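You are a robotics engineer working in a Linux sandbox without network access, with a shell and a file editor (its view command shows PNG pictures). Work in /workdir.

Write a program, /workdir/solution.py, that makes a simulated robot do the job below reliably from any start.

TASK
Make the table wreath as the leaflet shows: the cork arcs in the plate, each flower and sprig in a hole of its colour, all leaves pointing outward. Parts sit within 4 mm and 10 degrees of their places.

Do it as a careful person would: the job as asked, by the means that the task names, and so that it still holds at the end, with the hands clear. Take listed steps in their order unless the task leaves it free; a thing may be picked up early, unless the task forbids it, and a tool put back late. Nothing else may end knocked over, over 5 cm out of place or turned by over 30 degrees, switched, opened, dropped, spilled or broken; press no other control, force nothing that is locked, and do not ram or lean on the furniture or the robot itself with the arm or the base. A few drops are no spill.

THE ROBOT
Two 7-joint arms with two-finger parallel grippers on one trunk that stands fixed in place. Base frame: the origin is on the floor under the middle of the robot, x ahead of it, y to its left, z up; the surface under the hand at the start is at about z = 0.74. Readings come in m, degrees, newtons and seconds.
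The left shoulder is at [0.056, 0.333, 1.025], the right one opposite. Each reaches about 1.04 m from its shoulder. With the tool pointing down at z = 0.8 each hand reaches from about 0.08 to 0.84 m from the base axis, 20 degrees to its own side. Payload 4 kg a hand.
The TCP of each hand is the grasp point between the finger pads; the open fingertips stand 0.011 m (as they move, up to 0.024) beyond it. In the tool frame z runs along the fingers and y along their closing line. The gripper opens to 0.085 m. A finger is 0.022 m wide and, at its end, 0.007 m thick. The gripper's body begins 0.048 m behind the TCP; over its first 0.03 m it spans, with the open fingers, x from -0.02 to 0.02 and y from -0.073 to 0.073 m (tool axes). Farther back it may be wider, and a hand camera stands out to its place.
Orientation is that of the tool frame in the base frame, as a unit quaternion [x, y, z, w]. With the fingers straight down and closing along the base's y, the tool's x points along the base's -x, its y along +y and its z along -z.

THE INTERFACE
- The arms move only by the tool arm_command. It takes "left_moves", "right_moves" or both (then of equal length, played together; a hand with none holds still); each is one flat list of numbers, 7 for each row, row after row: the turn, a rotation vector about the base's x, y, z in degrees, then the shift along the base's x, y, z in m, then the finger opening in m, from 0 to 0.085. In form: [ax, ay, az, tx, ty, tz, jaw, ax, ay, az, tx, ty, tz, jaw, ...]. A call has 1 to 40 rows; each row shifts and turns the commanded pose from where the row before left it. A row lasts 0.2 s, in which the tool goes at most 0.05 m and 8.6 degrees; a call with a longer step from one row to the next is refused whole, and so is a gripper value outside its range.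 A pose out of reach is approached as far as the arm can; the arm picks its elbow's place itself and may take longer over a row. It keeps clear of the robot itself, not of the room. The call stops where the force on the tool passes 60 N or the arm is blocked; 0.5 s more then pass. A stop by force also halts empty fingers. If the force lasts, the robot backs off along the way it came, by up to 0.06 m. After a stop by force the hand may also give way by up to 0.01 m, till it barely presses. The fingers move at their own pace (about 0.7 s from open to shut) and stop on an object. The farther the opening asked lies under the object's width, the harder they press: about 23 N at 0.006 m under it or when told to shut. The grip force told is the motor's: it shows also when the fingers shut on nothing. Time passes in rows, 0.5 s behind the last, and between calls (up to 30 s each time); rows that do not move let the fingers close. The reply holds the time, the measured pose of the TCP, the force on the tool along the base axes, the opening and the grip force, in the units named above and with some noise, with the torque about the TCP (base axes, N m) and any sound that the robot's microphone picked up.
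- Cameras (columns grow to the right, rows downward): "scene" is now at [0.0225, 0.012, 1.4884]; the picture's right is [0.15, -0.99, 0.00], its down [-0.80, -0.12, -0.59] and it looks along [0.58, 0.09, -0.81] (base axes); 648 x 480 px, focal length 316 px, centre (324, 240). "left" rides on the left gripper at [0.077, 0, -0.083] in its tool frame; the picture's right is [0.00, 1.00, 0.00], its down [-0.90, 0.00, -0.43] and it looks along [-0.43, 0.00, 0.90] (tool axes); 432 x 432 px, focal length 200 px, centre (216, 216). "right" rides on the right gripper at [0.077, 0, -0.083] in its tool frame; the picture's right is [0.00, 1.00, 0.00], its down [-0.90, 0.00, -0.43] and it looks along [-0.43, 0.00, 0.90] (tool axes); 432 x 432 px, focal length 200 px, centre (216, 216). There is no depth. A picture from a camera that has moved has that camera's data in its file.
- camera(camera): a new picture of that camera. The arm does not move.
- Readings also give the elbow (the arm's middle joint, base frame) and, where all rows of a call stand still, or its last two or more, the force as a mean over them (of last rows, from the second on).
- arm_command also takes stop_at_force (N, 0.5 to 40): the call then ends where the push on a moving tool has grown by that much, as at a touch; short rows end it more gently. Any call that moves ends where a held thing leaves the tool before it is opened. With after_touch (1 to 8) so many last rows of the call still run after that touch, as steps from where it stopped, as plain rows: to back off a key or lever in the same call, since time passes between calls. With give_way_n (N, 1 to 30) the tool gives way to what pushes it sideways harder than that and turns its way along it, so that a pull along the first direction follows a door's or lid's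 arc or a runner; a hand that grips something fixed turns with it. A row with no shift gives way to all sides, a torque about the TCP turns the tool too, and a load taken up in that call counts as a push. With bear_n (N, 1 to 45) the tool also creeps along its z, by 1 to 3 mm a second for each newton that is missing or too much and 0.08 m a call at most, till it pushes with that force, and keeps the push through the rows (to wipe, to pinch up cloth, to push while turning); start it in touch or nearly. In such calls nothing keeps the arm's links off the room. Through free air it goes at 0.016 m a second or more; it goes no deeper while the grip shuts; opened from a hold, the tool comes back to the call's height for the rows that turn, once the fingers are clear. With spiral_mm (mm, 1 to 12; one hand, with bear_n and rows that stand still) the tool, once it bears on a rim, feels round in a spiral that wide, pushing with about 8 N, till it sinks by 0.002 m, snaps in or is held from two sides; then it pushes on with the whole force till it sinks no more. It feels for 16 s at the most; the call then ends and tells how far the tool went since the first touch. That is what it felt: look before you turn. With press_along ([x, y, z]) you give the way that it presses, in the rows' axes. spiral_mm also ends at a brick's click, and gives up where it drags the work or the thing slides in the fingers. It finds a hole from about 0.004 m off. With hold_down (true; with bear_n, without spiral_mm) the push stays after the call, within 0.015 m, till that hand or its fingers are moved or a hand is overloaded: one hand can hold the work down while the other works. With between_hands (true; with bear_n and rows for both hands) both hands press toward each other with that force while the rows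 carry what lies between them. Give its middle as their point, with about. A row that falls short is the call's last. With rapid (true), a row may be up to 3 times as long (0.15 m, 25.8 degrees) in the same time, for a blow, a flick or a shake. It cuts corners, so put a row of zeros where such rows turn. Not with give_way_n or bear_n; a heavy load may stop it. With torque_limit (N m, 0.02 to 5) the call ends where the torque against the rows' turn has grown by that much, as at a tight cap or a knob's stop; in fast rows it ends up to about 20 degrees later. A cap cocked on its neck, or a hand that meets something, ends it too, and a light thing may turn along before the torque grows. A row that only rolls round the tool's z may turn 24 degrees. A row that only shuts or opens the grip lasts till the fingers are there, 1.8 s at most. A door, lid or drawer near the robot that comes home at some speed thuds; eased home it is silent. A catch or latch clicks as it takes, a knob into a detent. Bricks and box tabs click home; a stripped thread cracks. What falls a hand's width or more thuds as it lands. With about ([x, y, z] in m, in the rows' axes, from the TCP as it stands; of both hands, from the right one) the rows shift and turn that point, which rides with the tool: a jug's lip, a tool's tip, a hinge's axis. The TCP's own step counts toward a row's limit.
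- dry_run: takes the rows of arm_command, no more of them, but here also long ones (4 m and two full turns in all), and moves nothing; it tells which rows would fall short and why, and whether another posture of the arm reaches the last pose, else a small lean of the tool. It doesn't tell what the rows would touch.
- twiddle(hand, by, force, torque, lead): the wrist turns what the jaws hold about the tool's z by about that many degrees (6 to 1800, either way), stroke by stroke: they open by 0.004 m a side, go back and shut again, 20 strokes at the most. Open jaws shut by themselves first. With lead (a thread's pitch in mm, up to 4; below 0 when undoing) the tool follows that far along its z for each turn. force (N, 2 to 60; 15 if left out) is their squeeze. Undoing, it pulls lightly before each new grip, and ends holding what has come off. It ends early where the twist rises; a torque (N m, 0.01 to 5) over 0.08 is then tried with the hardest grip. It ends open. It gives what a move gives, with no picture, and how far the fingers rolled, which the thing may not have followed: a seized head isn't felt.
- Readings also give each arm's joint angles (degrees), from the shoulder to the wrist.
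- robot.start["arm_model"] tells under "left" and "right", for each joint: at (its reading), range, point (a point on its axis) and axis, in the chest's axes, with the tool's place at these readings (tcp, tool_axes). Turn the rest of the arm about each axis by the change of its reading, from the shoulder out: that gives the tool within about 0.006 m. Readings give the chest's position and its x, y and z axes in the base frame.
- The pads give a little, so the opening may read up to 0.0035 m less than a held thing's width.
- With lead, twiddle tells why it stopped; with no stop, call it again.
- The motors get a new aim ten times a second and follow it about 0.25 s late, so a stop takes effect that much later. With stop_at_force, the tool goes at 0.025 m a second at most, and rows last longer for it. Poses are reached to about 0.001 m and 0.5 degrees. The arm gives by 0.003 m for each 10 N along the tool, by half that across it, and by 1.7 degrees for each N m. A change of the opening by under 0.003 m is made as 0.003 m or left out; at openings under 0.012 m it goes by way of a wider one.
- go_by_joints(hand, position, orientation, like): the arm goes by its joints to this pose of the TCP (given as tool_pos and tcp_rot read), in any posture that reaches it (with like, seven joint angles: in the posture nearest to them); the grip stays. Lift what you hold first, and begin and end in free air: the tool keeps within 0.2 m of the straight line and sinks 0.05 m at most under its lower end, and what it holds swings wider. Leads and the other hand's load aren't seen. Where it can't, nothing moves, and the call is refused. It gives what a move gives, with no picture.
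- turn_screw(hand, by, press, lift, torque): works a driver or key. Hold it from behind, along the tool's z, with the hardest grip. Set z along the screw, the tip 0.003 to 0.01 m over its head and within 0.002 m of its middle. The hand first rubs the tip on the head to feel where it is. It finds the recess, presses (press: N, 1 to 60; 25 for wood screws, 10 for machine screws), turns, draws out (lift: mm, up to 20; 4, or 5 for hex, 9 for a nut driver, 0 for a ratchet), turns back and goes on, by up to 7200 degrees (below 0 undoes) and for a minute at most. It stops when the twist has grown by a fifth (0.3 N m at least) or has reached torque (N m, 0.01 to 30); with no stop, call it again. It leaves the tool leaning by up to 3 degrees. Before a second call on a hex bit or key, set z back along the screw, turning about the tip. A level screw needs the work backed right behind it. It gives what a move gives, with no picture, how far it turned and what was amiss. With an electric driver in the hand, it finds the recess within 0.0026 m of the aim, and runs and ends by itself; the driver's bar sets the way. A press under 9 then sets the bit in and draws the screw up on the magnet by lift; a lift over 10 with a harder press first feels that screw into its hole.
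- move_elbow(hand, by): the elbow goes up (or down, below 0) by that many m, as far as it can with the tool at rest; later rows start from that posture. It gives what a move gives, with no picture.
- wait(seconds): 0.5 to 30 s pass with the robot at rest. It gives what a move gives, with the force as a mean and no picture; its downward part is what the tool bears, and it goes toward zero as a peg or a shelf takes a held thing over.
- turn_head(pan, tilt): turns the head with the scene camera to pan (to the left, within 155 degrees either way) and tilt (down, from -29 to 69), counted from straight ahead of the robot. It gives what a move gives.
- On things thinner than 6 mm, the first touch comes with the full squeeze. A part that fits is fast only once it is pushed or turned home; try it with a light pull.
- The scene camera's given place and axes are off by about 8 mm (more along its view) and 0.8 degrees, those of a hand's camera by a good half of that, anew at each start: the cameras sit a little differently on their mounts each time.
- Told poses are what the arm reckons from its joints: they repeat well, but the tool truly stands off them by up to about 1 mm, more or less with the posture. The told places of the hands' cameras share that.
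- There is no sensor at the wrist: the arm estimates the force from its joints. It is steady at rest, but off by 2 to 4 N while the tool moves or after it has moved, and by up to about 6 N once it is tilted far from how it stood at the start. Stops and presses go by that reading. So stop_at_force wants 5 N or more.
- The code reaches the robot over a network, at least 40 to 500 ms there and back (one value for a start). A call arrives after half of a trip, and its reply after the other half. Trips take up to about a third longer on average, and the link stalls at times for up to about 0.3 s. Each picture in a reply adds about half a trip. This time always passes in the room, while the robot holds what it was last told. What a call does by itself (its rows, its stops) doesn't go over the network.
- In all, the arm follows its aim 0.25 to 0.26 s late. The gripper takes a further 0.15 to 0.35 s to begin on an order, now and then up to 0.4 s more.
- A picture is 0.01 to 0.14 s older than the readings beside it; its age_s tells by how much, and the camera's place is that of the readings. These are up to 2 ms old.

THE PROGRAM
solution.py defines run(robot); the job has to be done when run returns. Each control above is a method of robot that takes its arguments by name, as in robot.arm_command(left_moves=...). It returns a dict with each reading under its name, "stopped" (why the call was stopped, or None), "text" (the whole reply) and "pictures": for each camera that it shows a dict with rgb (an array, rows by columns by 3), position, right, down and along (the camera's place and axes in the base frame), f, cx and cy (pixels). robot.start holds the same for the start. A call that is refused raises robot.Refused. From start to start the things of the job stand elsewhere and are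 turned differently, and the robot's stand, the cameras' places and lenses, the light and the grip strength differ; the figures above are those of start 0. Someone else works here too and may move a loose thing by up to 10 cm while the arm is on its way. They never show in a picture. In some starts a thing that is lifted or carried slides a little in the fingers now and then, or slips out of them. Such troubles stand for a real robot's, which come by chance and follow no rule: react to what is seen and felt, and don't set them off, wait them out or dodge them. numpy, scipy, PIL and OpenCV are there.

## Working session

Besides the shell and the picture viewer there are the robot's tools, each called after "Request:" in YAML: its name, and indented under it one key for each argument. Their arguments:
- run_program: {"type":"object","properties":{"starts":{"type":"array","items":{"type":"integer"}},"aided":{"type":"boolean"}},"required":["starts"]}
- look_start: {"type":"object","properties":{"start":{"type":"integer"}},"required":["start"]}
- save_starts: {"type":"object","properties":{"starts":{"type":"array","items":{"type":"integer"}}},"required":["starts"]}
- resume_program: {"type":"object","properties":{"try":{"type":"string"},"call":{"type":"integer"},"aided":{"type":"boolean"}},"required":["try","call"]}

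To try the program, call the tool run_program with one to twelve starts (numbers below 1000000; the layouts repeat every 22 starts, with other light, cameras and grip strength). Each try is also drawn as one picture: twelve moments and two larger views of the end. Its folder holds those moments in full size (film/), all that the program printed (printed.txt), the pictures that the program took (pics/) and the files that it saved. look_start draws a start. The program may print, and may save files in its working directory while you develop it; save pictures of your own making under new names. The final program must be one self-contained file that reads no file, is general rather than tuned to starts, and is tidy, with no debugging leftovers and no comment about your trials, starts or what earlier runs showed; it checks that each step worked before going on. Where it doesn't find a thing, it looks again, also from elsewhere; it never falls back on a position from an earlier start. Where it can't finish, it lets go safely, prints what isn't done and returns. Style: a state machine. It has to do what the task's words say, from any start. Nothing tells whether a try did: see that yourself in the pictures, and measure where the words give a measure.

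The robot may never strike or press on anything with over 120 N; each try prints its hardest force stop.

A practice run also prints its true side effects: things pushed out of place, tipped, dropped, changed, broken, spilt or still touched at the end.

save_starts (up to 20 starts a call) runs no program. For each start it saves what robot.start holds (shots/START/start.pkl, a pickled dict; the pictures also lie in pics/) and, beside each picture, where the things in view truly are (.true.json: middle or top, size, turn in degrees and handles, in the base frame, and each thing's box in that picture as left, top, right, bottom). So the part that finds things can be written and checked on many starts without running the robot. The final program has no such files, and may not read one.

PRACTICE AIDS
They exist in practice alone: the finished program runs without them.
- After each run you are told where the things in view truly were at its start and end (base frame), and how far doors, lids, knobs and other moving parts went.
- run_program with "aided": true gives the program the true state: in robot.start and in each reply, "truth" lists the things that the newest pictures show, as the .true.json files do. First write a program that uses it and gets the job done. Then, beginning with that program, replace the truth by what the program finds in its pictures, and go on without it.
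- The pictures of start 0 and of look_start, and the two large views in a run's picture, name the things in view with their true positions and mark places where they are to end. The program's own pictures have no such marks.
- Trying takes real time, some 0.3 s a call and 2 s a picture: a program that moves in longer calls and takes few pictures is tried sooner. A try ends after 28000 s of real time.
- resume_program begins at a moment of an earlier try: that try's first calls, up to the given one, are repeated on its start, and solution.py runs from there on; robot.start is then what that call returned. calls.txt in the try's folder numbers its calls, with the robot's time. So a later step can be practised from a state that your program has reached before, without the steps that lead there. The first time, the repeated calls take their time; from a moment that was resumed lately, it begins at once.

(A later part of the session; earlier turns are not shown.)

```bash
cd /workdir; cat src/a_head.py src/b_kin.py src/b_tool.py src/c_vision.py
```

```text
"""Make the table wreath: cork arcs into the plate, then sprigs, roses and buttercups into their holes.

Lengths are in m and angles in degrees.  A pose is a 4 x 4 matrix.  A part's frame has its origin at the tip of the
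stem, z up the stem and x along the leaf.
"""
import itertools
from collections import namedtuple

import cv2
import numpy as np
from scipy.optimize import least_squares
from scipy.spatial import cKDTree
from scipy.spatial.transform import Rotation

MM = 0.001
HANDS = ("left", "right")
OTHER = {"left": "right", "right": "left"}
SIDE = {"left": 1.0, "right": -1.0}
X, Y, Z = np.eye(3)
DOWN = np.diag([-1.0, 1.0, -1.0])
OPEN = 0.085
TABLE = 0.74


class Setback(Exception):
    """A step did not work out; the state machine decides how to go on."""


# ---------------------------------------------------------------- geometry

def unit(v):
    v = np.asarray(v, float)
    return v / np.maximum(np.linalg.norm(v, axis=-1, keepdims=True), 1e-12)


def length(v):
    return np.linalg.norm(v, axis=-1)


def turn(axis, degrees):
    return Rotation.from_rotvec(unit(axis) * np.radians(degrees)).as_matrix()


def pose(place=(0, 0, 0), axes=np.eye(3)):
    T = np.eye(4)
    T[:3, :3], T[:3, 3] = axes, place
    return T


def inverse(T):
    return pose(-T[:3, :3].T @ T[:3, 3], T[:3, :3].T)


def apply(T, points):
    return np.asarray(points) @ T[:3, :3].T + T[:3, 3]


def shifted(T, by):
    return pose(T[:3, 3] + by, T[:3, :3])


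def frame(z, y):
    """Axes with the given z, and y as near to the given one as can be."""
    z = unit(z)
    x = unit(np.cross(y, z))
    return np.stack([x, np.cross(z, x), z], axis=1)


def angle_between(a, b):
    return float(np.degrees(np.arccos(np.clip(unit(a) @ unit(b), -1, 1))))


def bearing(v):
    return float(np.degrees(np.arctan2(v[1], v[0])))


def heading(degrees):
    a = np.radians(degrees)
    return np.stack([np.cos(a), np.sin(a), np.zeros_like(a)], axis=-1)


def wrap(degrees, period=360.0):
    return (degrees + period / 2) % period - period / 2


def difference(A, B):
    """The shift and the turn (a rotation vector in degrees) that take pose A to pose B."""
    return B[:3, 3] - A[:3, 3], np.degrees(Rotation.from_matrix(B[:3, :3] @ A[:3, :3].T).as_rotvec())


def blend(A, B, share):
    shift, spin = difference(A, B)
    return pose(A[:3, 3] + share * shift, Rotation.from_rotvec(np.radians(spin) * share).as_matrix() @ A[:3, :3])


# ---------------------------------------------------------------- arm kinematics

class Arm:
    """Forward and inverse kinematics of one arm, for many postures at a time."""

    EASY = np.array([0.0, 35.0, -35.0, 95.0, 25.0, 60.0, 20.0])
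    STIFFNESS = np.array([0.4, 1.0, 1.0, 0.2, 0.35, 0.2, 0.15]) / 60.0 ** 2

    def __init__(self, model, chest):
        self.rest = np.array(model["at"])
        self.low, self.high = np.array(model["range"]).T
        self.points = apply(chest, np.array(model["point"]))
        self.axes = unit(np.array(model["axis"]) @ chest[:3, :3].T)
        self.tool = chest @ pose(model["tcp"], Rotation.from_matrix(np.array(model["tool_axes"]).T).as_matrix())
        self.cross = np.cross(np.eye(3)[None], self.axes[:, None, :])

    def forward(self, q):
        """Tool poses, joint places and joint axes of the postures q (n x 7)."""
        a = np.radians(np.atleast_2d(q) - self.rest)[:, :, None, None]
        turns = np.eye(3) + np.sin(a) * self.cross + (1 - np.cos(a)) * (self.cross @ self.cross)
        R, t = np.tile(np.eye(3), (len(a), 1, 1)), np.zeros((len(a), 3))
        places, axes = [], []
        for j in range(7):
            places.append(R @ self.points[j] + t)
            axes.append(R @ self.axes[j])
            R = R @ turns[:, j]
            t = places[-1] - R @ self.points[j]
        T = np.tile(np.eye(4), (len(a), 1, 1))
        T[:, :3, :3], T[:, :3, 3] = R @ self.tool[:3, :3], R @ self.tool[:3, 3] + t
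        return T, np.stack(places, 1), np.stack(axes, 1)

    def strain(self, q):
        """How awkward postures are (far from easy, near a stop, wrist or elbow straight), and its slope."""
        near_stop = np.maximum(q - (self.high - 25), 0) + np.minimum(q - (self.low + 25), 0)
        straight, stretched = np.maximum(28 - np.abs(q[:, 5]), 0), np.maximum(50 - q[:, 3], 0)
        cost = (self.STIFFNESS * (q - self.EASY) ** 2 + (near_stop / 12) ** 2).sum(1)
        cost += (straight / 11) ** 2 + (stretched / 13) ** 2
        slope = 2 * self.STIFFNESS * (q - self.EASY) + near_stop / 72
        slope[:, 5] -= 2 * straight / 11 ** 2 * np.sign(q[:, 5])
        return cost, slope

    def refine(self, targets, q, relax=True):
        """Postures near q that reach the targets, with their strain (infinite where they don't reach)."""
        q, steps = np.array(q, float), 36 if relax else 12
        for step in range(steps):
            T, places, axes = self.forward(q)
            spin = Rotation.from_matrix(targets[:, :3, :3] @ T[:, :3, :3].transpose(0, 2, 1)).as_rotvec()
            error = np.concatenate([targets[:, :3, 3] - T[:, :3, 3], 0.3 * spin], 1)
            J = np.concatenate([np.cross(axes, T[:, None, :3, 3] - places), 0.3 * axes], 2)
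            pseudo = J @ np.linalg.inv(J.transpose(0, 2, 1) @ J + 2e-4 * np.eye(6))
            move = np.degrees((pseudo @ error[:, :, None])[:, :, 0])
            if relax and 5 < step < steps - 5:
                ease = np.clip(-120 * self.strain(q)[1], -8, 8)[:, :, None]
                move += (ease - pseudo @ (J.transpose(0, 2, 1) @ ease))[:, :, 0]
            q += move * np.minimum(1, 35 / np.maximum(np.abs(move).max(1, keepdims=True), 1e-9))
            q[:, 6] = wrap(q[:, 6]) if relax and step < 8 else q[:, 6]
            q = np.clip(q, self.low + 3, self.high - 3)
        sound = (length(error) < 1.5 * MM) & (places[:, 3:, 2].min(1) > TABLE + 0.12)
        return q, np.where(sound, self.strain(q)[0], np.inf)

    def solve(self, targets):
        """The easiest posture for each target, and its strain."""
        targets = np.asarray(targets).reshape(-1, 4, 4)
        seeds = np.array([[0, 40, -35, 90, 25, 60, 100], [0, 40, -35, 90, 25, 60, -100],
                          [-20, 65, -65, 100, 110, 55, 0], [10, 45, -20, 95, -40, -50, 0]], float)
        q, cost = self.refine(np.repeat(targets, len(seeds), 0), np.tile(seeds, (len(targets), 1)))
        cost = (cost + 1.5 * (q[:, 5] < 0)).reshape(len(targets), -1)
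        best, rows = cost.argmin(1), np.arange(len(targets))
        return q.reshape(len(targets), -1, 7)[rows, best], cost[rows, best]


# ---------------------------------------------------------------- the gripper's shape

CAMERA_MOUNT = pose((0.0768, 0, -0.0833), frame((-0.4305, 0, 0.9026), (-0.9026, 0, -0.4305)))
CORNERS = np.array(list(itertools.product((-1.0, 1.0), repeat=3)))
FINGER_AND_PALM_BOXES = 11


def tip_reach(opening):
    """How far the fingertips stand beyond the TCP."""
    return np.sqrt(0.057 ** 2 - ((opening - 0.013) / 2) ** 2) - 0.0328


def gripper_boxes(opening, narrowest=None):
    """Middles and half sizes of boxes in the tool frame that hold the gripper as it closes down to `narrowest`."""
    narrowest = opening if narrowest is None else narrowest
    inner, outer, tip = narrowest / 2 / MM, opening / 2 / MM, tip_reach(narrowest) / MM
    rear = tip_reach(opening) / MM
    finger = [(-11, 11, inner, outer + 7.5, rear - 8, tip),
              (-11, 11, inner, outer + 12.5, rear - 39, tip - 7),
              (-19.5, 19.5, inner, outer + 31, rear - 58, tip - 39),
              (-19.5, 19.5, inner / 2, min(outer + 50, 76), rear - 76, tip - 58),
              (-19.5, 19.5, 0, min(outer + 62, 77), -100, tip - 74)]
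    mirrored = [(x0, x1, -y1, -y0, z0, z1) for x0, x1, y0, y1, z0, z1 in finger]
    body = [(-20, 20, -30, 30, -80, -50), (-38, 38, -40, 40, -160, -78), (-56, -30, -25, 25, -124, -82),
            (30, 100, -19, 19, -125, -80), (30, 87, -46, 46, -180, -128), (-38, 38, -38, 38, -330, -160)]
    limits = np.array(finger + mirrored + body).reshape(-1, 3, 2) * MM
    return limits.mean(2), (limits[..., 1] - limits[..., 0]) / 2


def box_corners(boxes):
    return boxes[0][:, None] + boxes[1][:, None] * CORNERS


def box_edges(boxes):
    """Balls of no size along the edges of the boxes, closer together on the small ones."""
    points = []
    for corners, half in zip(box_corners(boxes), boxes[1]):
        for a, b in itertools.combinations(corners, 2):
            if np.count_nonzero(a != b) == 1:
                points.append(np.linspace(a, b, 2 + int(length(a - b) / np.clip(half.min(), 4 * MM, 20 * MM))))
    return np.pad(np.concatenate(points), ((0, 0), (0, 1)))


def moved_balls(T, balls):
    return np.column_stack([apply(T, balls[:, :3]), balls[:, 3]])


def clearance(tool, boxes, balls, enough=0.02):
    """The gap between the gripper at the pose `tool` and balls (x, y, z, radius), counted up to `enough`."""
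    local = ((balls[:, :3] - tool[:3, 3]) @ tool[:3, :3]).astype(np.float32)
    low, high = (boxes[0] - boxes[1]).min(0), (boxes[0] + boxes[1]).max(0)
    near = ((local > low - enough - balls[:, 3:]) & (local < high + enough + balls[:, 3:])).all(1)
    if not near.any():
        return enough
    beyond = np.abs(local[near, None] - boxes[0].astype(np.float32)) - boxes[1].astype(np.float32)
    gaps = np.sqrt((np.maximum(beyond, 0) ** 2).sum(2)) + np.minimum(beyond.max(2), 0)
    return min(enough, float((gaps.min(1) - balls[near, 3]).min()))


def headroom(tool, boxes):
    """How far the gripper's lowest corner is over the table."""
    return float(apply(tool, box_corners(boxes))[..., 2].min() - TABLE)

# ---------------------------------------------------------------- pictures

TABLE_TINT = np.array([1.217, 1.0, 0.684])


def colour_scores(rgb):
    """For each colour of the job a picture that is positive where a pixel has that colour."""
    R, G, B = np.moveaxis(rgb, -1, 0)
    return {
        "green": np.minimum(G - (0.84 + 0.0008 * G) * R - 1, 0.7 * (0.78 * G - B - 1.5)),
        "yellow": np.minimum.reduce([0.36 * G - B - 2, R - 1.08 * G, 1.55 * G - R, G - 36]),
        "pink": np.minimum(R - 1.45 * G - 5, 2 * (B - 0.90 * G - 1)),
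        "white": np.minimum.reduce([B - 0.80 * G, 1.17 * G - R, 0.3 * (G - 85)]),
        "plate": np.minimum.reduce([R - 1.32 * G, 0.88 * G - B, B - 0.36 * G, R - 25]),
    }


class View:
    """A picture with the pose of its camera (x to the right, y down, z along the view)."""

    def __init__(self, camera, picture, gain):
        self.camera, self.f = camera, picture["f"]
        self.centre = np.array([picture["cx"], picture["cy"]]) - 0.5
        axes = Rotation.from_matrix(np.stack([picture["right"], picture["down"], picture["along"]], 1))
        self.pose = self.told = pose(picture["position"], axes.as_matrix())
        self.joints = None
        self.rgb = picture["rgb"].astype(np.float32) * np.float32(gain)
        self.blocked = np.zeros(self.rgb.shape[:2], np.uint8)
        self.scores = colour_scores(cv2.GaussianBlur(self.rgb, (0, 0), 0.6))

    @property
    def eye(self):
        return self.pose[:3, 3]

    def project(self, points):
        """Pixels and depths of points."""
        local = (np.asarray(points) - self.eye) @ self.pose[:3, :3]
        depth = np.maximum(local[..., 2], MM)
        return self.centre + self.f * local[..., :2] / depth[..., None], depth

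    def on_level(self, pixels, z):
        """Where the rays through pixels meet the height z."""
        flat = (np.asarray(pixels, float) - self.centre) / self.f
        rays = np.concatenate([flat, np.ones_like(flat[..., :1])], -1) @ self.pose[:3, :3].T
        return self.eye + rays * (z - self.eye[2]) / np.minimum(rays[..., 2:], -1e-3)

    def sample(self, image, points, outside=0.0):
        return sample(image, self.project(points)[0], outside)

    def sees(self, points):
        return self.sample(self.blocked, points, outside=1) == 0

    def block(self, points):
        """Marks the outline of these points as hidden."""
        pixels, depth = self.project(points)
        if depth.max() > 5 * MM:
            cv2.fillConvexPoly(self.blocked, cv2.convexHull(np.clip(pixels, -2e4, 2e4).astype(np.int32)), 1)

    def blank(self, balls):
        """Takes the colours of a printed sheet out of the picture, and marks it as hidden."""
        ahead = balls[self.project(balls[:, :3])[1] > 0.02, :3]
        if len(ahead):
            sheet = np.zeros_like(self.blocked)
            pixels = self.project(ahead[:, None] + 6 * MM * CORNERS)[0].reshape(-1, 2)
            cv2.fillConvexPoly(sheet, cv2.convexHull(np.clip(pixels, -2e4, 2e4).astype(np.int32)), 1)
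            self.blocked |= sheet
            for score in self.scores.values():
                score[sheet > 0] = -9


def sample(image, pixels, outside=0.0):
    """An image's values between its pixels."""
    flat = np.clip(pixels, -1e4, 1e4).astype(np.float32).reshape(-1, 2)
    grid = np.concatenate([flat, np.zeros((-len(flat) % 256, 2), np.float32)]).reshape(-1, 256, 2)
    values = cv2.remap(image, grid, None, cv2.INTER_LINEAR, borderValue=(outside,) * 3)
    return values.reshape(-1, *image.shape[2:])[:len(flat)].reshape(pixels.shape[:-1] + image.shape[2:])


def level_grid(xs, ys, z):
    return np.stack(np.broadcast_arrays(np.asarray(xs)[:, None], np.asarray(ys)[None, :], z), -1)


def white_balance(view):
    """The gains that give the table its known tint."""
    top = level_grid(np.linspace(0.3, 0.7, 60), np.linspace(-0.35, 0.45, 120), TABLE).reshape(-1, 3)
    seen = view.sample(view.rgb, top[view.sees(top)]) + 1
    wood = seen[(seen[:, 1] > np.percentile(seen[:, 1], 35)) & (seen[:, 2] < 0.92 * seen[:, 0])]
    return TABLE_TINT / np.median(wood / wood[:, 1:2], 0)


def find_edges(view, image, points, outward, reach, step):
    """How far outward from the points the image falls most steeply, and by how much it falls there."""
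    offsets = np.arange(-reach, reach + step / 2, step)
    along = points[:, None] + offsets[:, None] * outward[:, None]
    profile = view.sample(image, along)
    fall = cv2.GaussianBlur(profile[:, :-4] - profile[:, 4:], (5, 1), 0)
    rows, peak = np.arange(len(points)), fall[:, 1:-1].argmax(1) + 1
    before, top, after = (fall[rows, peak + k] for k in (-1, 0, 1))
    between = np.clip(0.5 * (after - before) / np.maximum(2 * top - before - after, 1e-6), -1, 1)
    return offsets[peak + 2] + step * between, top * view.sees(along).all(1)


def fit_circle(offsets, outward, usable, slack, stiffness=0.5):
    """The shift and growth of a circle that explain its edge offsets, and the edges that agree."""
    design = np.column_stack([outward[:, :2], np.ones(len(outward))])
    weight = usable.astype(float)
    for scale in (4, 3, 2, 1.5, 1, 1):
        normal = design.T * weight @ design + np.diag([0.05, 0.05, stiffness])
        fit = np.linalg.solve(normal, design.T @ (weight * offsets))
        miss = np.abs(offsets - design @ fit)
        weight = usable / (1 + (miss / (scale * slack)) ** 2) ** 2
    return np.append(fit[:2], 0), fit[2], usable & (miss < 1.5 * slack)


RING_RADIUS = {"green": 7.9 * MM, "pink": 8.55 * MM, "yellow": 8.3 * MM}
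RING_CONTRAST = {"green": (-1.0, 0.8, 0.0), "pink": (0.3, -1.0, 0.9), "yellow": (0.0, 0.8, -1.0)}


def measure_ring(view, colour, guess):
    """The middle of the coloured ring round a hole, or None where it does not show well."""
    image = view.rgb @ np.float32(RING_CONTRAST[colour])
    outward, middle = heading(np.arange(0, 360, 7.5)), np.array(guess, float)
    pixel = length(middle - view.eye) / view.f
    for reach in (5 * MM, 3 * MM, 2.5 * MM):
        offsets, fall = find_edges(view, image, middle + RING_RADIUS[colour] * outward, outward,
                                   reach + pixel, 0.35 * pixel)
        shift, growth, good = fit_circle(offsets, outward, fall > max(5.0, 0.3 * np.median(fall)), 0.4 * pixel)
        middle += shift
    round_enough = good.mean() > 0.55 and length(outward[good].mean(0)) < 0.5
    return middle if round_enough and abs(growth) < 0.7 * MM + 0.3 * pixel else None
```

```bash
cd /workdir; cat src/d_bench.py src/e_rig.py
```

```text
# ---------------------------------------------------------------- arcs, plate, racks and leaflet

# An arc's frame has its origin at the centre of its curve, at the height of its top, and x through its middle.
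ARC_INNER, ARC_OUTER, ARC_HEIGHT, ARC_HALF_ANGLE = 0.073, 0.115, 0.024, 43.6
ARC_MIDDLE = np.array([0.094, 0, 0])
HOLE_COLOURS = ("green", "pink", "green", "yellow")
HOLES = heading(np.array([-33.75, -11.25, 11.25, 33.75])) * np.array([[0.098], [0.093], [0.098], [0.093]])
PLATE_RADIUS, PLATE_TOP, CORK_TOP = 0.125, TABLE + 0.016, TABLE + 0.032


def flat_pose(place, yaw):
    return pose(place, turn(Z, yaw))


def fit_flat_pose(model, seen):
    """The level pose that lays the model's points best on the seen ones."""
    a, b = model - model.mean(0), seen - seen.mean(0)
    axes = turn(Z, bearing([(a[:, :2] * b[:, :2]).sum(), np.cross(a, b)[:, 2].sum()]))
    return pose(seen.mean(0) - axes @ model.mean(0), axes)


def ring_response(view, colour, middles):
    """How much a ring of that colour stands out at these places, against the brightness round it."""
    spokes = heading(np.arange(0, 360, 45.0))
    inside, outside = (view.sample(view.rgb, middles[..., None, :] + r * spokes) for r in (6.3 * MM, 11 * MM))
    contrast = np.sort((inside - outside) @ np.float32(RING_CONTRAST[colour]), -1)
    return contrast[..., 1:5].mean(-1) / (np.median(outside[..., 1], -1) + 20)


def blobs(view, mask, z, smallest, largest):
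    """The middles, at the height z, of the patches of a mask whose width lies in that range."""
    _, _, stats, middles = cv2.connectedComponentsWithStats((mask & (view.blocked == 0)).astype(np.uint8))
    places = view.on_level(middles[1:], z)
    pixel = view.project(places)[1] / view.f
    widths = pixel * np.sqrt(4 / np.pi * stats[1:, cv2.CC_STAT_AREA])
    return places[(widths > smallest) & (widths < largest) & (pixel < 4 * MM)]


def measure_rings(view, arc):
    """The rings of the arc that show well, by hole number."""
    places = apply(arc, HOLES)
    found = {k: measure_ring(view, HOLE_COLOURS[k], places[k]) for k in np.flatnonzero(view.sees(places))}
    return {k: middle for k, middle in found.items() if middle is not None}


def refit_arc(views, arc):
    """The arc's pose from its rings in these views, or None where too few of them show."""
    rings = [item for view in views for item in measure_rings(view, arc).items()]
    numbers, seen = np.array([k for k, _ in rings], int), np.array([middle for _, middle in rings])
    while len(set(numbers)) >= 3:
        arc = fit_flat_pose(HOLES[numbers], seen)
        miss = length(apply(arc, HOLES[numbers]) - seen)
        if miss.max() < 2 * MM:
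            return arc
        numbers, seen = np.delete(numbers, miss.argmax()), np.delete(seen, miss.argmax(), 0)
    return None


def find_arcs(view, z):
    """The poses of the arcs whose top, at about the height z, shows in one view."""
    arcs = []
    yaws = np.arange(0, 360, 2.0)
    spread = np.array([(HOLES - HOLES[1]) @ turn(Z, yaw).T for yaw in yaws])
    for pink in blobs(view, view.scores["pink"] > 0, z, 8 * MM, 22 * MM):
        responses = np.array([ring_response(view, HOLE_COLOURS[k], pink + spread[:, k]) for k in (0, 2, 3)])
        best = np.clip(responses, 1e-3, 0.3).prod(0).argmax()
        if responses[:, best].min() > 0.03:
            arc = refit_arc([view], fit_flat_pose(HOLES, pink + spread[best]))
            arcs += [] if arc is None else [arc]
    return arcs


def same_arc(a, b, within=0.03):
    return length(apply(a, ARC_MIDDLE) - apply(b, ARC_MIDDLE)) < within and angle_between(a[:3, 0], b[:3, 0]) < 20


# The plate's frame has its origin in its middle, at the height of the seated arcs' tops, and x along a divider.
PLATE_PROFILE = np.array([[122.9, 0], [124.7, 2.2], [124.7, 12.8]]) * MM  # radius and depth of the rim's corners
SEARCH_X, SEARCH_Y = (0.15, 1.0), (-0.7, 0.75)


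def search_grid(step, z):
    return level_grid(np.arange(*SEARCH_X, step), np.arange(*SEARCH_Y, step), z)


def mosaic(views, images, grid):
    """The mean of the views' images over a grid of points, and how many views see each point."""
    seen = np.array([view.sees(grid) for view in views])
    values = np.array([view.sample(image.astype(np.float32), grid) for view, image in zip(views, images)])
    return ((values * seen).sum(0) / np.maximum(seen.sum(0), 1)).astype(np.float32), seen.sum(0)


def spot_plate(views):
    """Roughly where the brown plate is, or None."""
    step = 4 * MM
    grid = search_grid(step, PLATE_TOP)
    brown, _ = mosaic(views, [view.scores["plate"] > 0 for view in views], grid)
    r = np.hypot(*np.mgrid[-40:41, -40:41]) * step
    zones = [(r < 0.068, 1.0), (r < 0.122, 0.6), ((r > 0.13) & (r < 0.16), -1.5)]
    score = cv2.filter2D(brown, -1, sum(weight * zone / zone.sum() for zone, weight in zones))
    return grid.reshape(-1, 3)[score.argmax()] if score.max() > 0.5 else None


def fit_plate_middle(views, guess):
    """The plate's middle from its outline, or None where too little of it shows."""
    spokes, middle = heading(np.arange(0, 360, 3.0)), np.array([guess[0], guess[1], PLATE_TOP])
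    pixel = min(length(middle - view.eye) / view.f for view in views)
    for reach in (12 * MM, 5 * MM, 3 * MM):
        edges = []
        for view in views:
            slope = ((view.eye - middle) @ spokes.T - PLATE_RADIUS) / (view.eye[2] - PLATE_TOP)
            rim = middle + (PLATE_PROFILE[:, 0] + slope[:, None] * PLATE_PROFILE[:, 1]).max(1)[:, None] * spokes
            offsets, rise = find_edges(view, -np.log(view.rgb[..., 1] + 25), rim, spokes, reach + pixel, 0.4 * pixel)
            within, beyond = (view.sample(view.scores["plate"], rim + (offsets + k * pixel)[:, None] * spokes)
                              for k in (-3, 3))
            edges.append((offsets, rise * (within > beyond) * (within > -3)))
        offsets, rise = np.concatenate(edges, 1)
        outward = np.tile(spokes, (len(views), 1))
        shift, growth, good = fit_circle(offsets, outward, rise > 0.08, 0.6 * pixel, stiffness=12.0)
        middle += shift
    sound = good.sum() >= 35 and length(outward[good].mean(0)) < 0.8 and abs(growth) < 1.0 * MM + pixel
    return middle if sound else None


def fit_plate_yaw(views, middle):
    """The direction of the dividers, whose tops are lighter than their flanks, or None."""
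    angles = np.arange(0, 360, 0.2)
    lines = middle + heading(angles)[:, None] * np.linspace(0.078, 0.112, 12)[:, None]
    across, total = heading(angles + 90)[:, None], 0
    for view in views:
        light = np.log(view.rgb.sum(2) + 20)
        ridge = sum(sign * view.sample(light, lines + at * MM * across)
                    for at, sign in ((-2.5, -1), (-0.5, 1), (0.5, 1), (2.5, -1)))
        bare = view.sees(lines) & (view.sample(view.scores["plate"], lines) > -8)
        total = total + np.median(ridge * bare, 1).reshape(4, -1).sum(0)
    total = cv2.GaussianBlur(np.tile(total, 3)[None], (0, 0), 1.5)[0, len(total):2 * len(total)]
    return wrap(angles[total.argmax()], 90) if total.max() > 0.1 else None


LEAFLET_WIDTH, LEAFLET_HEIGHT, LEAFLET_LEAN = 0.425, 0.305, 30.0


def find_leaflet(views, plate):
    """The level pose of the middle of the leaflet's foot, where its white meets the table behind the plate."""
    step, best = 4 * MM, (0.25, None)
    pale = [view.rgb[..., 2] > 0.8 * view.rgb[..., 1] for view in views]
    inside = np.abs(np.arange(-68, 69)) * step < LEAFLET_WIDTH / 2
    foot = np.where(inside, 1 / inside.sum(), -0.7 / (~inside).sum())
    kernel = np.array([-1.0 * inside / inside.sum()] * 3 + [0 * foot] + [foot] * 3) / 3
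    for yaw in range(-14, 15, 2):
        grid = apply(flat_pose((*plate[:2], TABLE), yaw),
                     level_grid(np.arange(0.11, 0.55, step), np.arange(-0.62, 0.62, step), 0.0))
        score = cv2.filter2D(mosaic(views, pale, grid)[0], -1, kernel)[:, 68:-68]
        if score.max() > best[0]:
            best = (score.max(), flat_pose(grid[:, 68:-68].reshape(-1, 3)[score.argmax()], yaw))
    return best[1]


def leaflet_balls(leaflet):
    up = turn(Y, LEAFLET_LEAN) @ Z
    face = [h * up + w * Y + 0.006 * X for h in np.linspace(0, LEAFLET_HEIGHT, 21)
            for w in np.linspace(-0.5, 0.5, 29) * LEAFLET_WIDTH]
    return np.pad(apply(leaflet, face), ((0, 0), (0, 1)), constant_values=0.012)


RACK_TOP, RACK_LENGTH, RACK_PITCH = TABLE + 0.025, 0.27, 0.075
RACK_WIDTHS = {0.050: 0.085, 0.072: 0.120}  # by the distance between the two rows of holes
Rack = namedtuple("Rack", "pose half holes")


def find_racks(views):
    """The two wooden racks, told by their two rows of four dark holes."""
    dots = []
    for view in views:
        light = view.rgb[..., 0]
        around = cv2.morphologyEx(light, cv2.MORPH_CLOSE, np.ones((11, 11), np.uint8))
        found = blobs(view, light < 0.62 * around, RACK_TOP, 2.5 * MM, 11 * MM)
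        rim = found[:, None] + 9 * MM * heading(np.arange(0, 360, 45.0))
        R, G, B = np.moveaxis(view.sample(view.rgb, rim), -1, 0)
        dots.append(found[((R > 1.12 * G) & (R < 1.55 * G) & (B < 0.8 * G) & (B > 0.4 * G)).mean(1) > 0.8])
    dots = np.concatenate(dots)
    racks = []
    for rows, width in RACK_WIDTHS.items() if len(dots) else ():
        holes = level_grid(RACK_PITCH * (np.arange(4) - 1.5), [-rows / 2, rows / 2], 0.0).reshape(-1, 3)
        turned = np.array([holes @ turn(Z, yaw).T for yaw in range(-90, 90, 2)])
        seeds = dots[np.unique(np.round(dots / 0.008), axis=0, return_index=True)[1]]
        guesses = (seeds[:, None, None, None] + turned[:, None] - turned[:, :, None]).reshape(-1, 8, 3)
        gaps, nearest = cKDTree(dots).query(guesses, distance_upper_bound=6 * MM)
        support = np.maximum(1 - (gaps / (6 * MM)) ** 2, 0).sum(1)
        likely = np.argsort(-support)[:400]
        covered = mosaic(views, [view.scores["green"] > 0 for view in views], guesses[likely])[0]
        best = likely[(support[likely] + 0.6 * (np.minimum(2 * covered, 1) * np.isinf(gaps[likely])).sum(1)).argmax()]
        hit = np.isfinite(gaps[best])
        if hit.sum() >= 4:
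            T = fit_flat_pose(holes[hit], dots[nearest[best, hit]])
            racks.append(Rack(T, np.array([RACK_LENGTH, width]) / 2, apply(T, holes)))
    return racks

# ---------------------------------------------------------------- the robot

class Hand:
    """One arm with its gripper and camera.  Its poses are the true ones, as far as the calibration knows them."""

    def __init__(self, rig, name, chest):
        self.rig, self.name, self.side = rig, name, SIDE[name]
        self.arm = Arm(rig.readings["arm_model"][name], chest)
        self.joint_offsets, self.base_offset = np.zeros(7), np.zeros(3)
        self.jaw = self.opening
        self.aim = self.tool
        self.load = np.zeros((0, 4))

    @property
    def other(self):
        return self.rig.hands[OTHER[self.name]]

    @property
    def joints(self):
        return np.array(self.rig.readings[self.name + "_joint angles"])

    @property
    def opening(self):
        return self.rig.readings[self.name + "_opening"]

    @property
    def tool(self):
        readings = self.rig.readings
        told = pose(readings[self.name + "_tool_pos"], Rotation.from_quat(readings[self.name + "_tcp_rot"]).as_matrix())
        return self.error(self.joints) @ told

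    @property
    def boxes(self):
        return gripper_boxes(min(self.opening, OPEN))

    def error(self, q):
        """What takes a told pose to the true one in the posture q."""
        told, true = self.arm.forward([q, q + self.joint_offsets])[0]
        return shifted(true, self.base_offset) @ inverse(told)

    def rows(self, waypoints, step):
        rows, last = [], self.aim
        for T in waypoints:
            shift, spin = difference(last, T)
            count = int(max(1, np.ceil(length(shift) / step), np.ceil(length(spin) / 8)))
            rows += [[*(spin / count), *(shift / count), self.jaw]] * count
            last = T
        return rows

    def play(self, rows, **options):
        for first in range(0, len(rows), 40):
            moves = [float(number) for row in rows[first:first + 40] for number in row]
            self.rig.readings = self.rig.robot.arm_command(**{self.name + "_moves": moves}, **options)
            if self.rig.readings["stopped"]:
                return False
        return True

    def line(self, *waypoints, step=0.035, **options):
        """Goes straight through the waypoints; tells whether it came to the last one."""
        free = self.play(self.rows(waypoints, step), **options)
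        shift, spin = difference(self.tool, waypoints[-1])
        arrived = free and length(shift) < 4 * MM and length(spin) < 3
        self.aim = waypoints[-1] if arrived else self.tool
        return arrived

    def settle(self, T, within=0.4 * MM):
        """Goes to T and takes out what the arm misses it by."""
        arrived = self.line(T)
        for _ in range(3):
            shift, spin = difference(self.tool, T)
            if not arrived or (length(shift) < within and length(spin) < 0.6):
                break
            self.play([[*(0.7 * spin), *(0.7 * shift), self.jaw]])
        return arrived

    def grip(self, opening):
        self.jaw = float(np.clip(opening, 0, OPEN))
        self.play([[0, 0, 0, 0, 0, 0, self.jaw]] * 3)

    def swing(self, q):
        """Goes to the posture q by the joints, or where that is refused by rows along the same way."""
        T = self.arm.forward(q)[0][0]
        try:
            self.rig.readings = self.rig.robot.go_by_joints(
                hand=self.name, position=T[:3, 3].tolist(), like=[float(angle) for angle in q],
                orientation=Rotation.from_matrix(T[:3, :3]).as_quat().tolist())
            self.aim = self.error(q) @ T
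            if self.rig.readings["stopped"] or length(difference(self.tool, self.aim)[0]) > 4 * MM:
                self.aim = self.tool
        except self.rig.robot.Refused:
            way = np.linspace(self.joints, q, 2 + int(np.abs(q - self.joints).max() / 7))[1:]
            self.line(*self.arm.forward(way)[0])
        shift, spin = difference(self.tool, T)
        if length(shift) > 0.01 or length(spin) > 5:
            raise Setback(f"the {self.name} arm found no way")


class Rig:
    """The two hands and the three cameras."""

    def __init__(self, robot):
        self.robot, self.readings = robot, robot.start
        chest = pose(robot.start["chest position"], np.array(robot.start["chest axes"]).T)
        self.hands = {name: Hand(self, name, chest) for name in HANDS}
        self.mounts = {camera: np.eye(4) for camera in ("scene",) + HANDS}
        self.gains = {camera: np.ones(3) for camera in self.mounts}
        for camera, picture in robot.start["pictures"].items():
            self.gains[camera] = white_balance(self.view_of(camera, picture))
        self.sightings, self.sighted_arcs = [], []

    def look(self, camera):
        return self.view_of(camera, self.robot.camera(camera=camera)["pictures"][camera])

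    def view_of(self, camera, picture):
        view = View(camera, picture, self.gains[camera])
        if camera in HANDS:
            view.joints = self.hands[camera].joints
            self.place(view)
        for hand in self.hands.values():
            corners = apply(hand.tool, box_corners(hand.boxes))
            for box in corners[:FINGER_AND_PALM_BOXES] if hand.name == camera else corners:
                view.block(box)
        return view

    def place(self, view):
        view.pose = self.hands[view.camera].error(view.joints) @ view.told @ self.mounts[view.camera]

    def calibrate(self, views, z):
        """Adds the arcs that these views show at the height z to the sightings, and fits the hands to all of them."""
        first = len(self.sighted_arcs)
        for view in views:
            rings = []
            for arc in find_arcs(view, z):
                known = [k for k in range(first, len(self.sighted_arcs)) if same_arc(arc, self.sighted_arcs[k])]
                if not known:
                    known = [len(self.sighted_arcs)]
                    self.sighted_arcs.append(arc)
                rings += [(known[0], k, *view.project(ring)[0]) for k, ring in measure_rings(view, arc).items()]
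            if rings:
                self.sightings.append((view, np.array(rings)))
        if self.sightings:
            self.adjust()
        for view in views:
            self.place(view)

    def adjust(self):
        """Bundle adjustment of the camera mounts, the joints' offsets and the sighted arcs."""
        views = [view for view, _ in self.sightings]
        rings = np.concatenate([rings for _, rings in self.sightings])
        in_view = np.concatenate([[k] * len(rings) for k, (_, rings) in enumerate(self.sightings)])
        on_arc, holes = rings[:, 0].astype(int), HOLES[rings[:, 1].astype(int)]
        by_hand = np.array([HANDS.index(view.camera) for view in views])
        told, arcs = np.array([view.told for view in views]), np.array(self.sighted_arcs)
        chains = [self.hands[view.camera].arm.forward(view.joints) for view in views]
        pivots, axes = (np.concatenate([chain[k] for chain in chains]) for k in (1, 2))
        levers = np.cross(axes, told[:, None, :3, 3] - pivots)
        lenses = np.array([[view.f, *view.centre] for view in views])[in_view]
        hand_spread = np.array([4 * MM] * 3 + [0.008] * 3 + [0.002] * 7 + [0.6 * MM] * 3)
        spread = np.concatenate([hand_spread, hand_spread, np.full(3 * len(views), 0.2 * MM),
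                                 np.tile([0.02, 0.02, 0.1], len(arcs))])

        def parts(x):
            hands, slack, moves = np.split(x * spread, [32, 32 + 3 * len(views)])
            return hands.reshape(2, 16), slack.reshape(-1, 3), moves.reshape(-1, 3)

        def residuals(x):
            hands, slack, moves = parts(x)
            own = hands[by_hand]
            sway = Rotation.from_rotvec((own[:, 6:13, None] * axes).sum(1)).as_matrix()
            R = sway @ told[:, :3, :3] @ Rotation.from_rotvec(own[:, 3:6]).as_matrix()
            eyes = (told[:, :3, 3] + (told[:, :3, :3] @ own[:, :3, None])[..., 0]
                    + (own[:, 6:13, None] * levers).sum(1) + own[:, 13:] + slack)
            turned = Rotation.from_rotvec(moves[:, 2:] * Z).as_matrix() @ arcs[:, :3, :3]
            places = (turned[on_arc] @ holes[..., None])[..., 0] + (arcs[:, :3, 3] + moves * (X + Y))[on_arc]
            local = ((places - eyes[in_view])[:, None] @ R[in_view])[:, 0]
            miss = (lenses[:, 1:] + lenses[:, :1] * local[:, :2] / local[:, 2:] - rings[:, 2:]) / 0.15
            softened = miss / (1 + (miss ** 2).sum(1, keepdims=True) / 4) ** 0.35
            return np.concatenate([softened.ravel(), x])

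        fit = least_squares(residuals, np.zeros(len(spread)), method="lm", max_nfev=60 * len(spread))
        hands, _, moves = parts(fit.x)
        self.sighted_arcs = [pose(arc[:3, 3] + move * (X + Y), turn(Z, np.degrees(move[2])) @ arc[:3, :3])
                             for arc, move in zip(arcs, moves)]
        for name, own in zip(HANDS, hands):
            hand = self.hands[name]
            self.mounts[name] = pose(own[:3], Rotation.from_rotvec(own[3:6]).as_matrix())
            hand.joint_offsets, hand.base_offset = np.degrees(own[6:13]), own[13:]
            hand.aim = hand.tool
```

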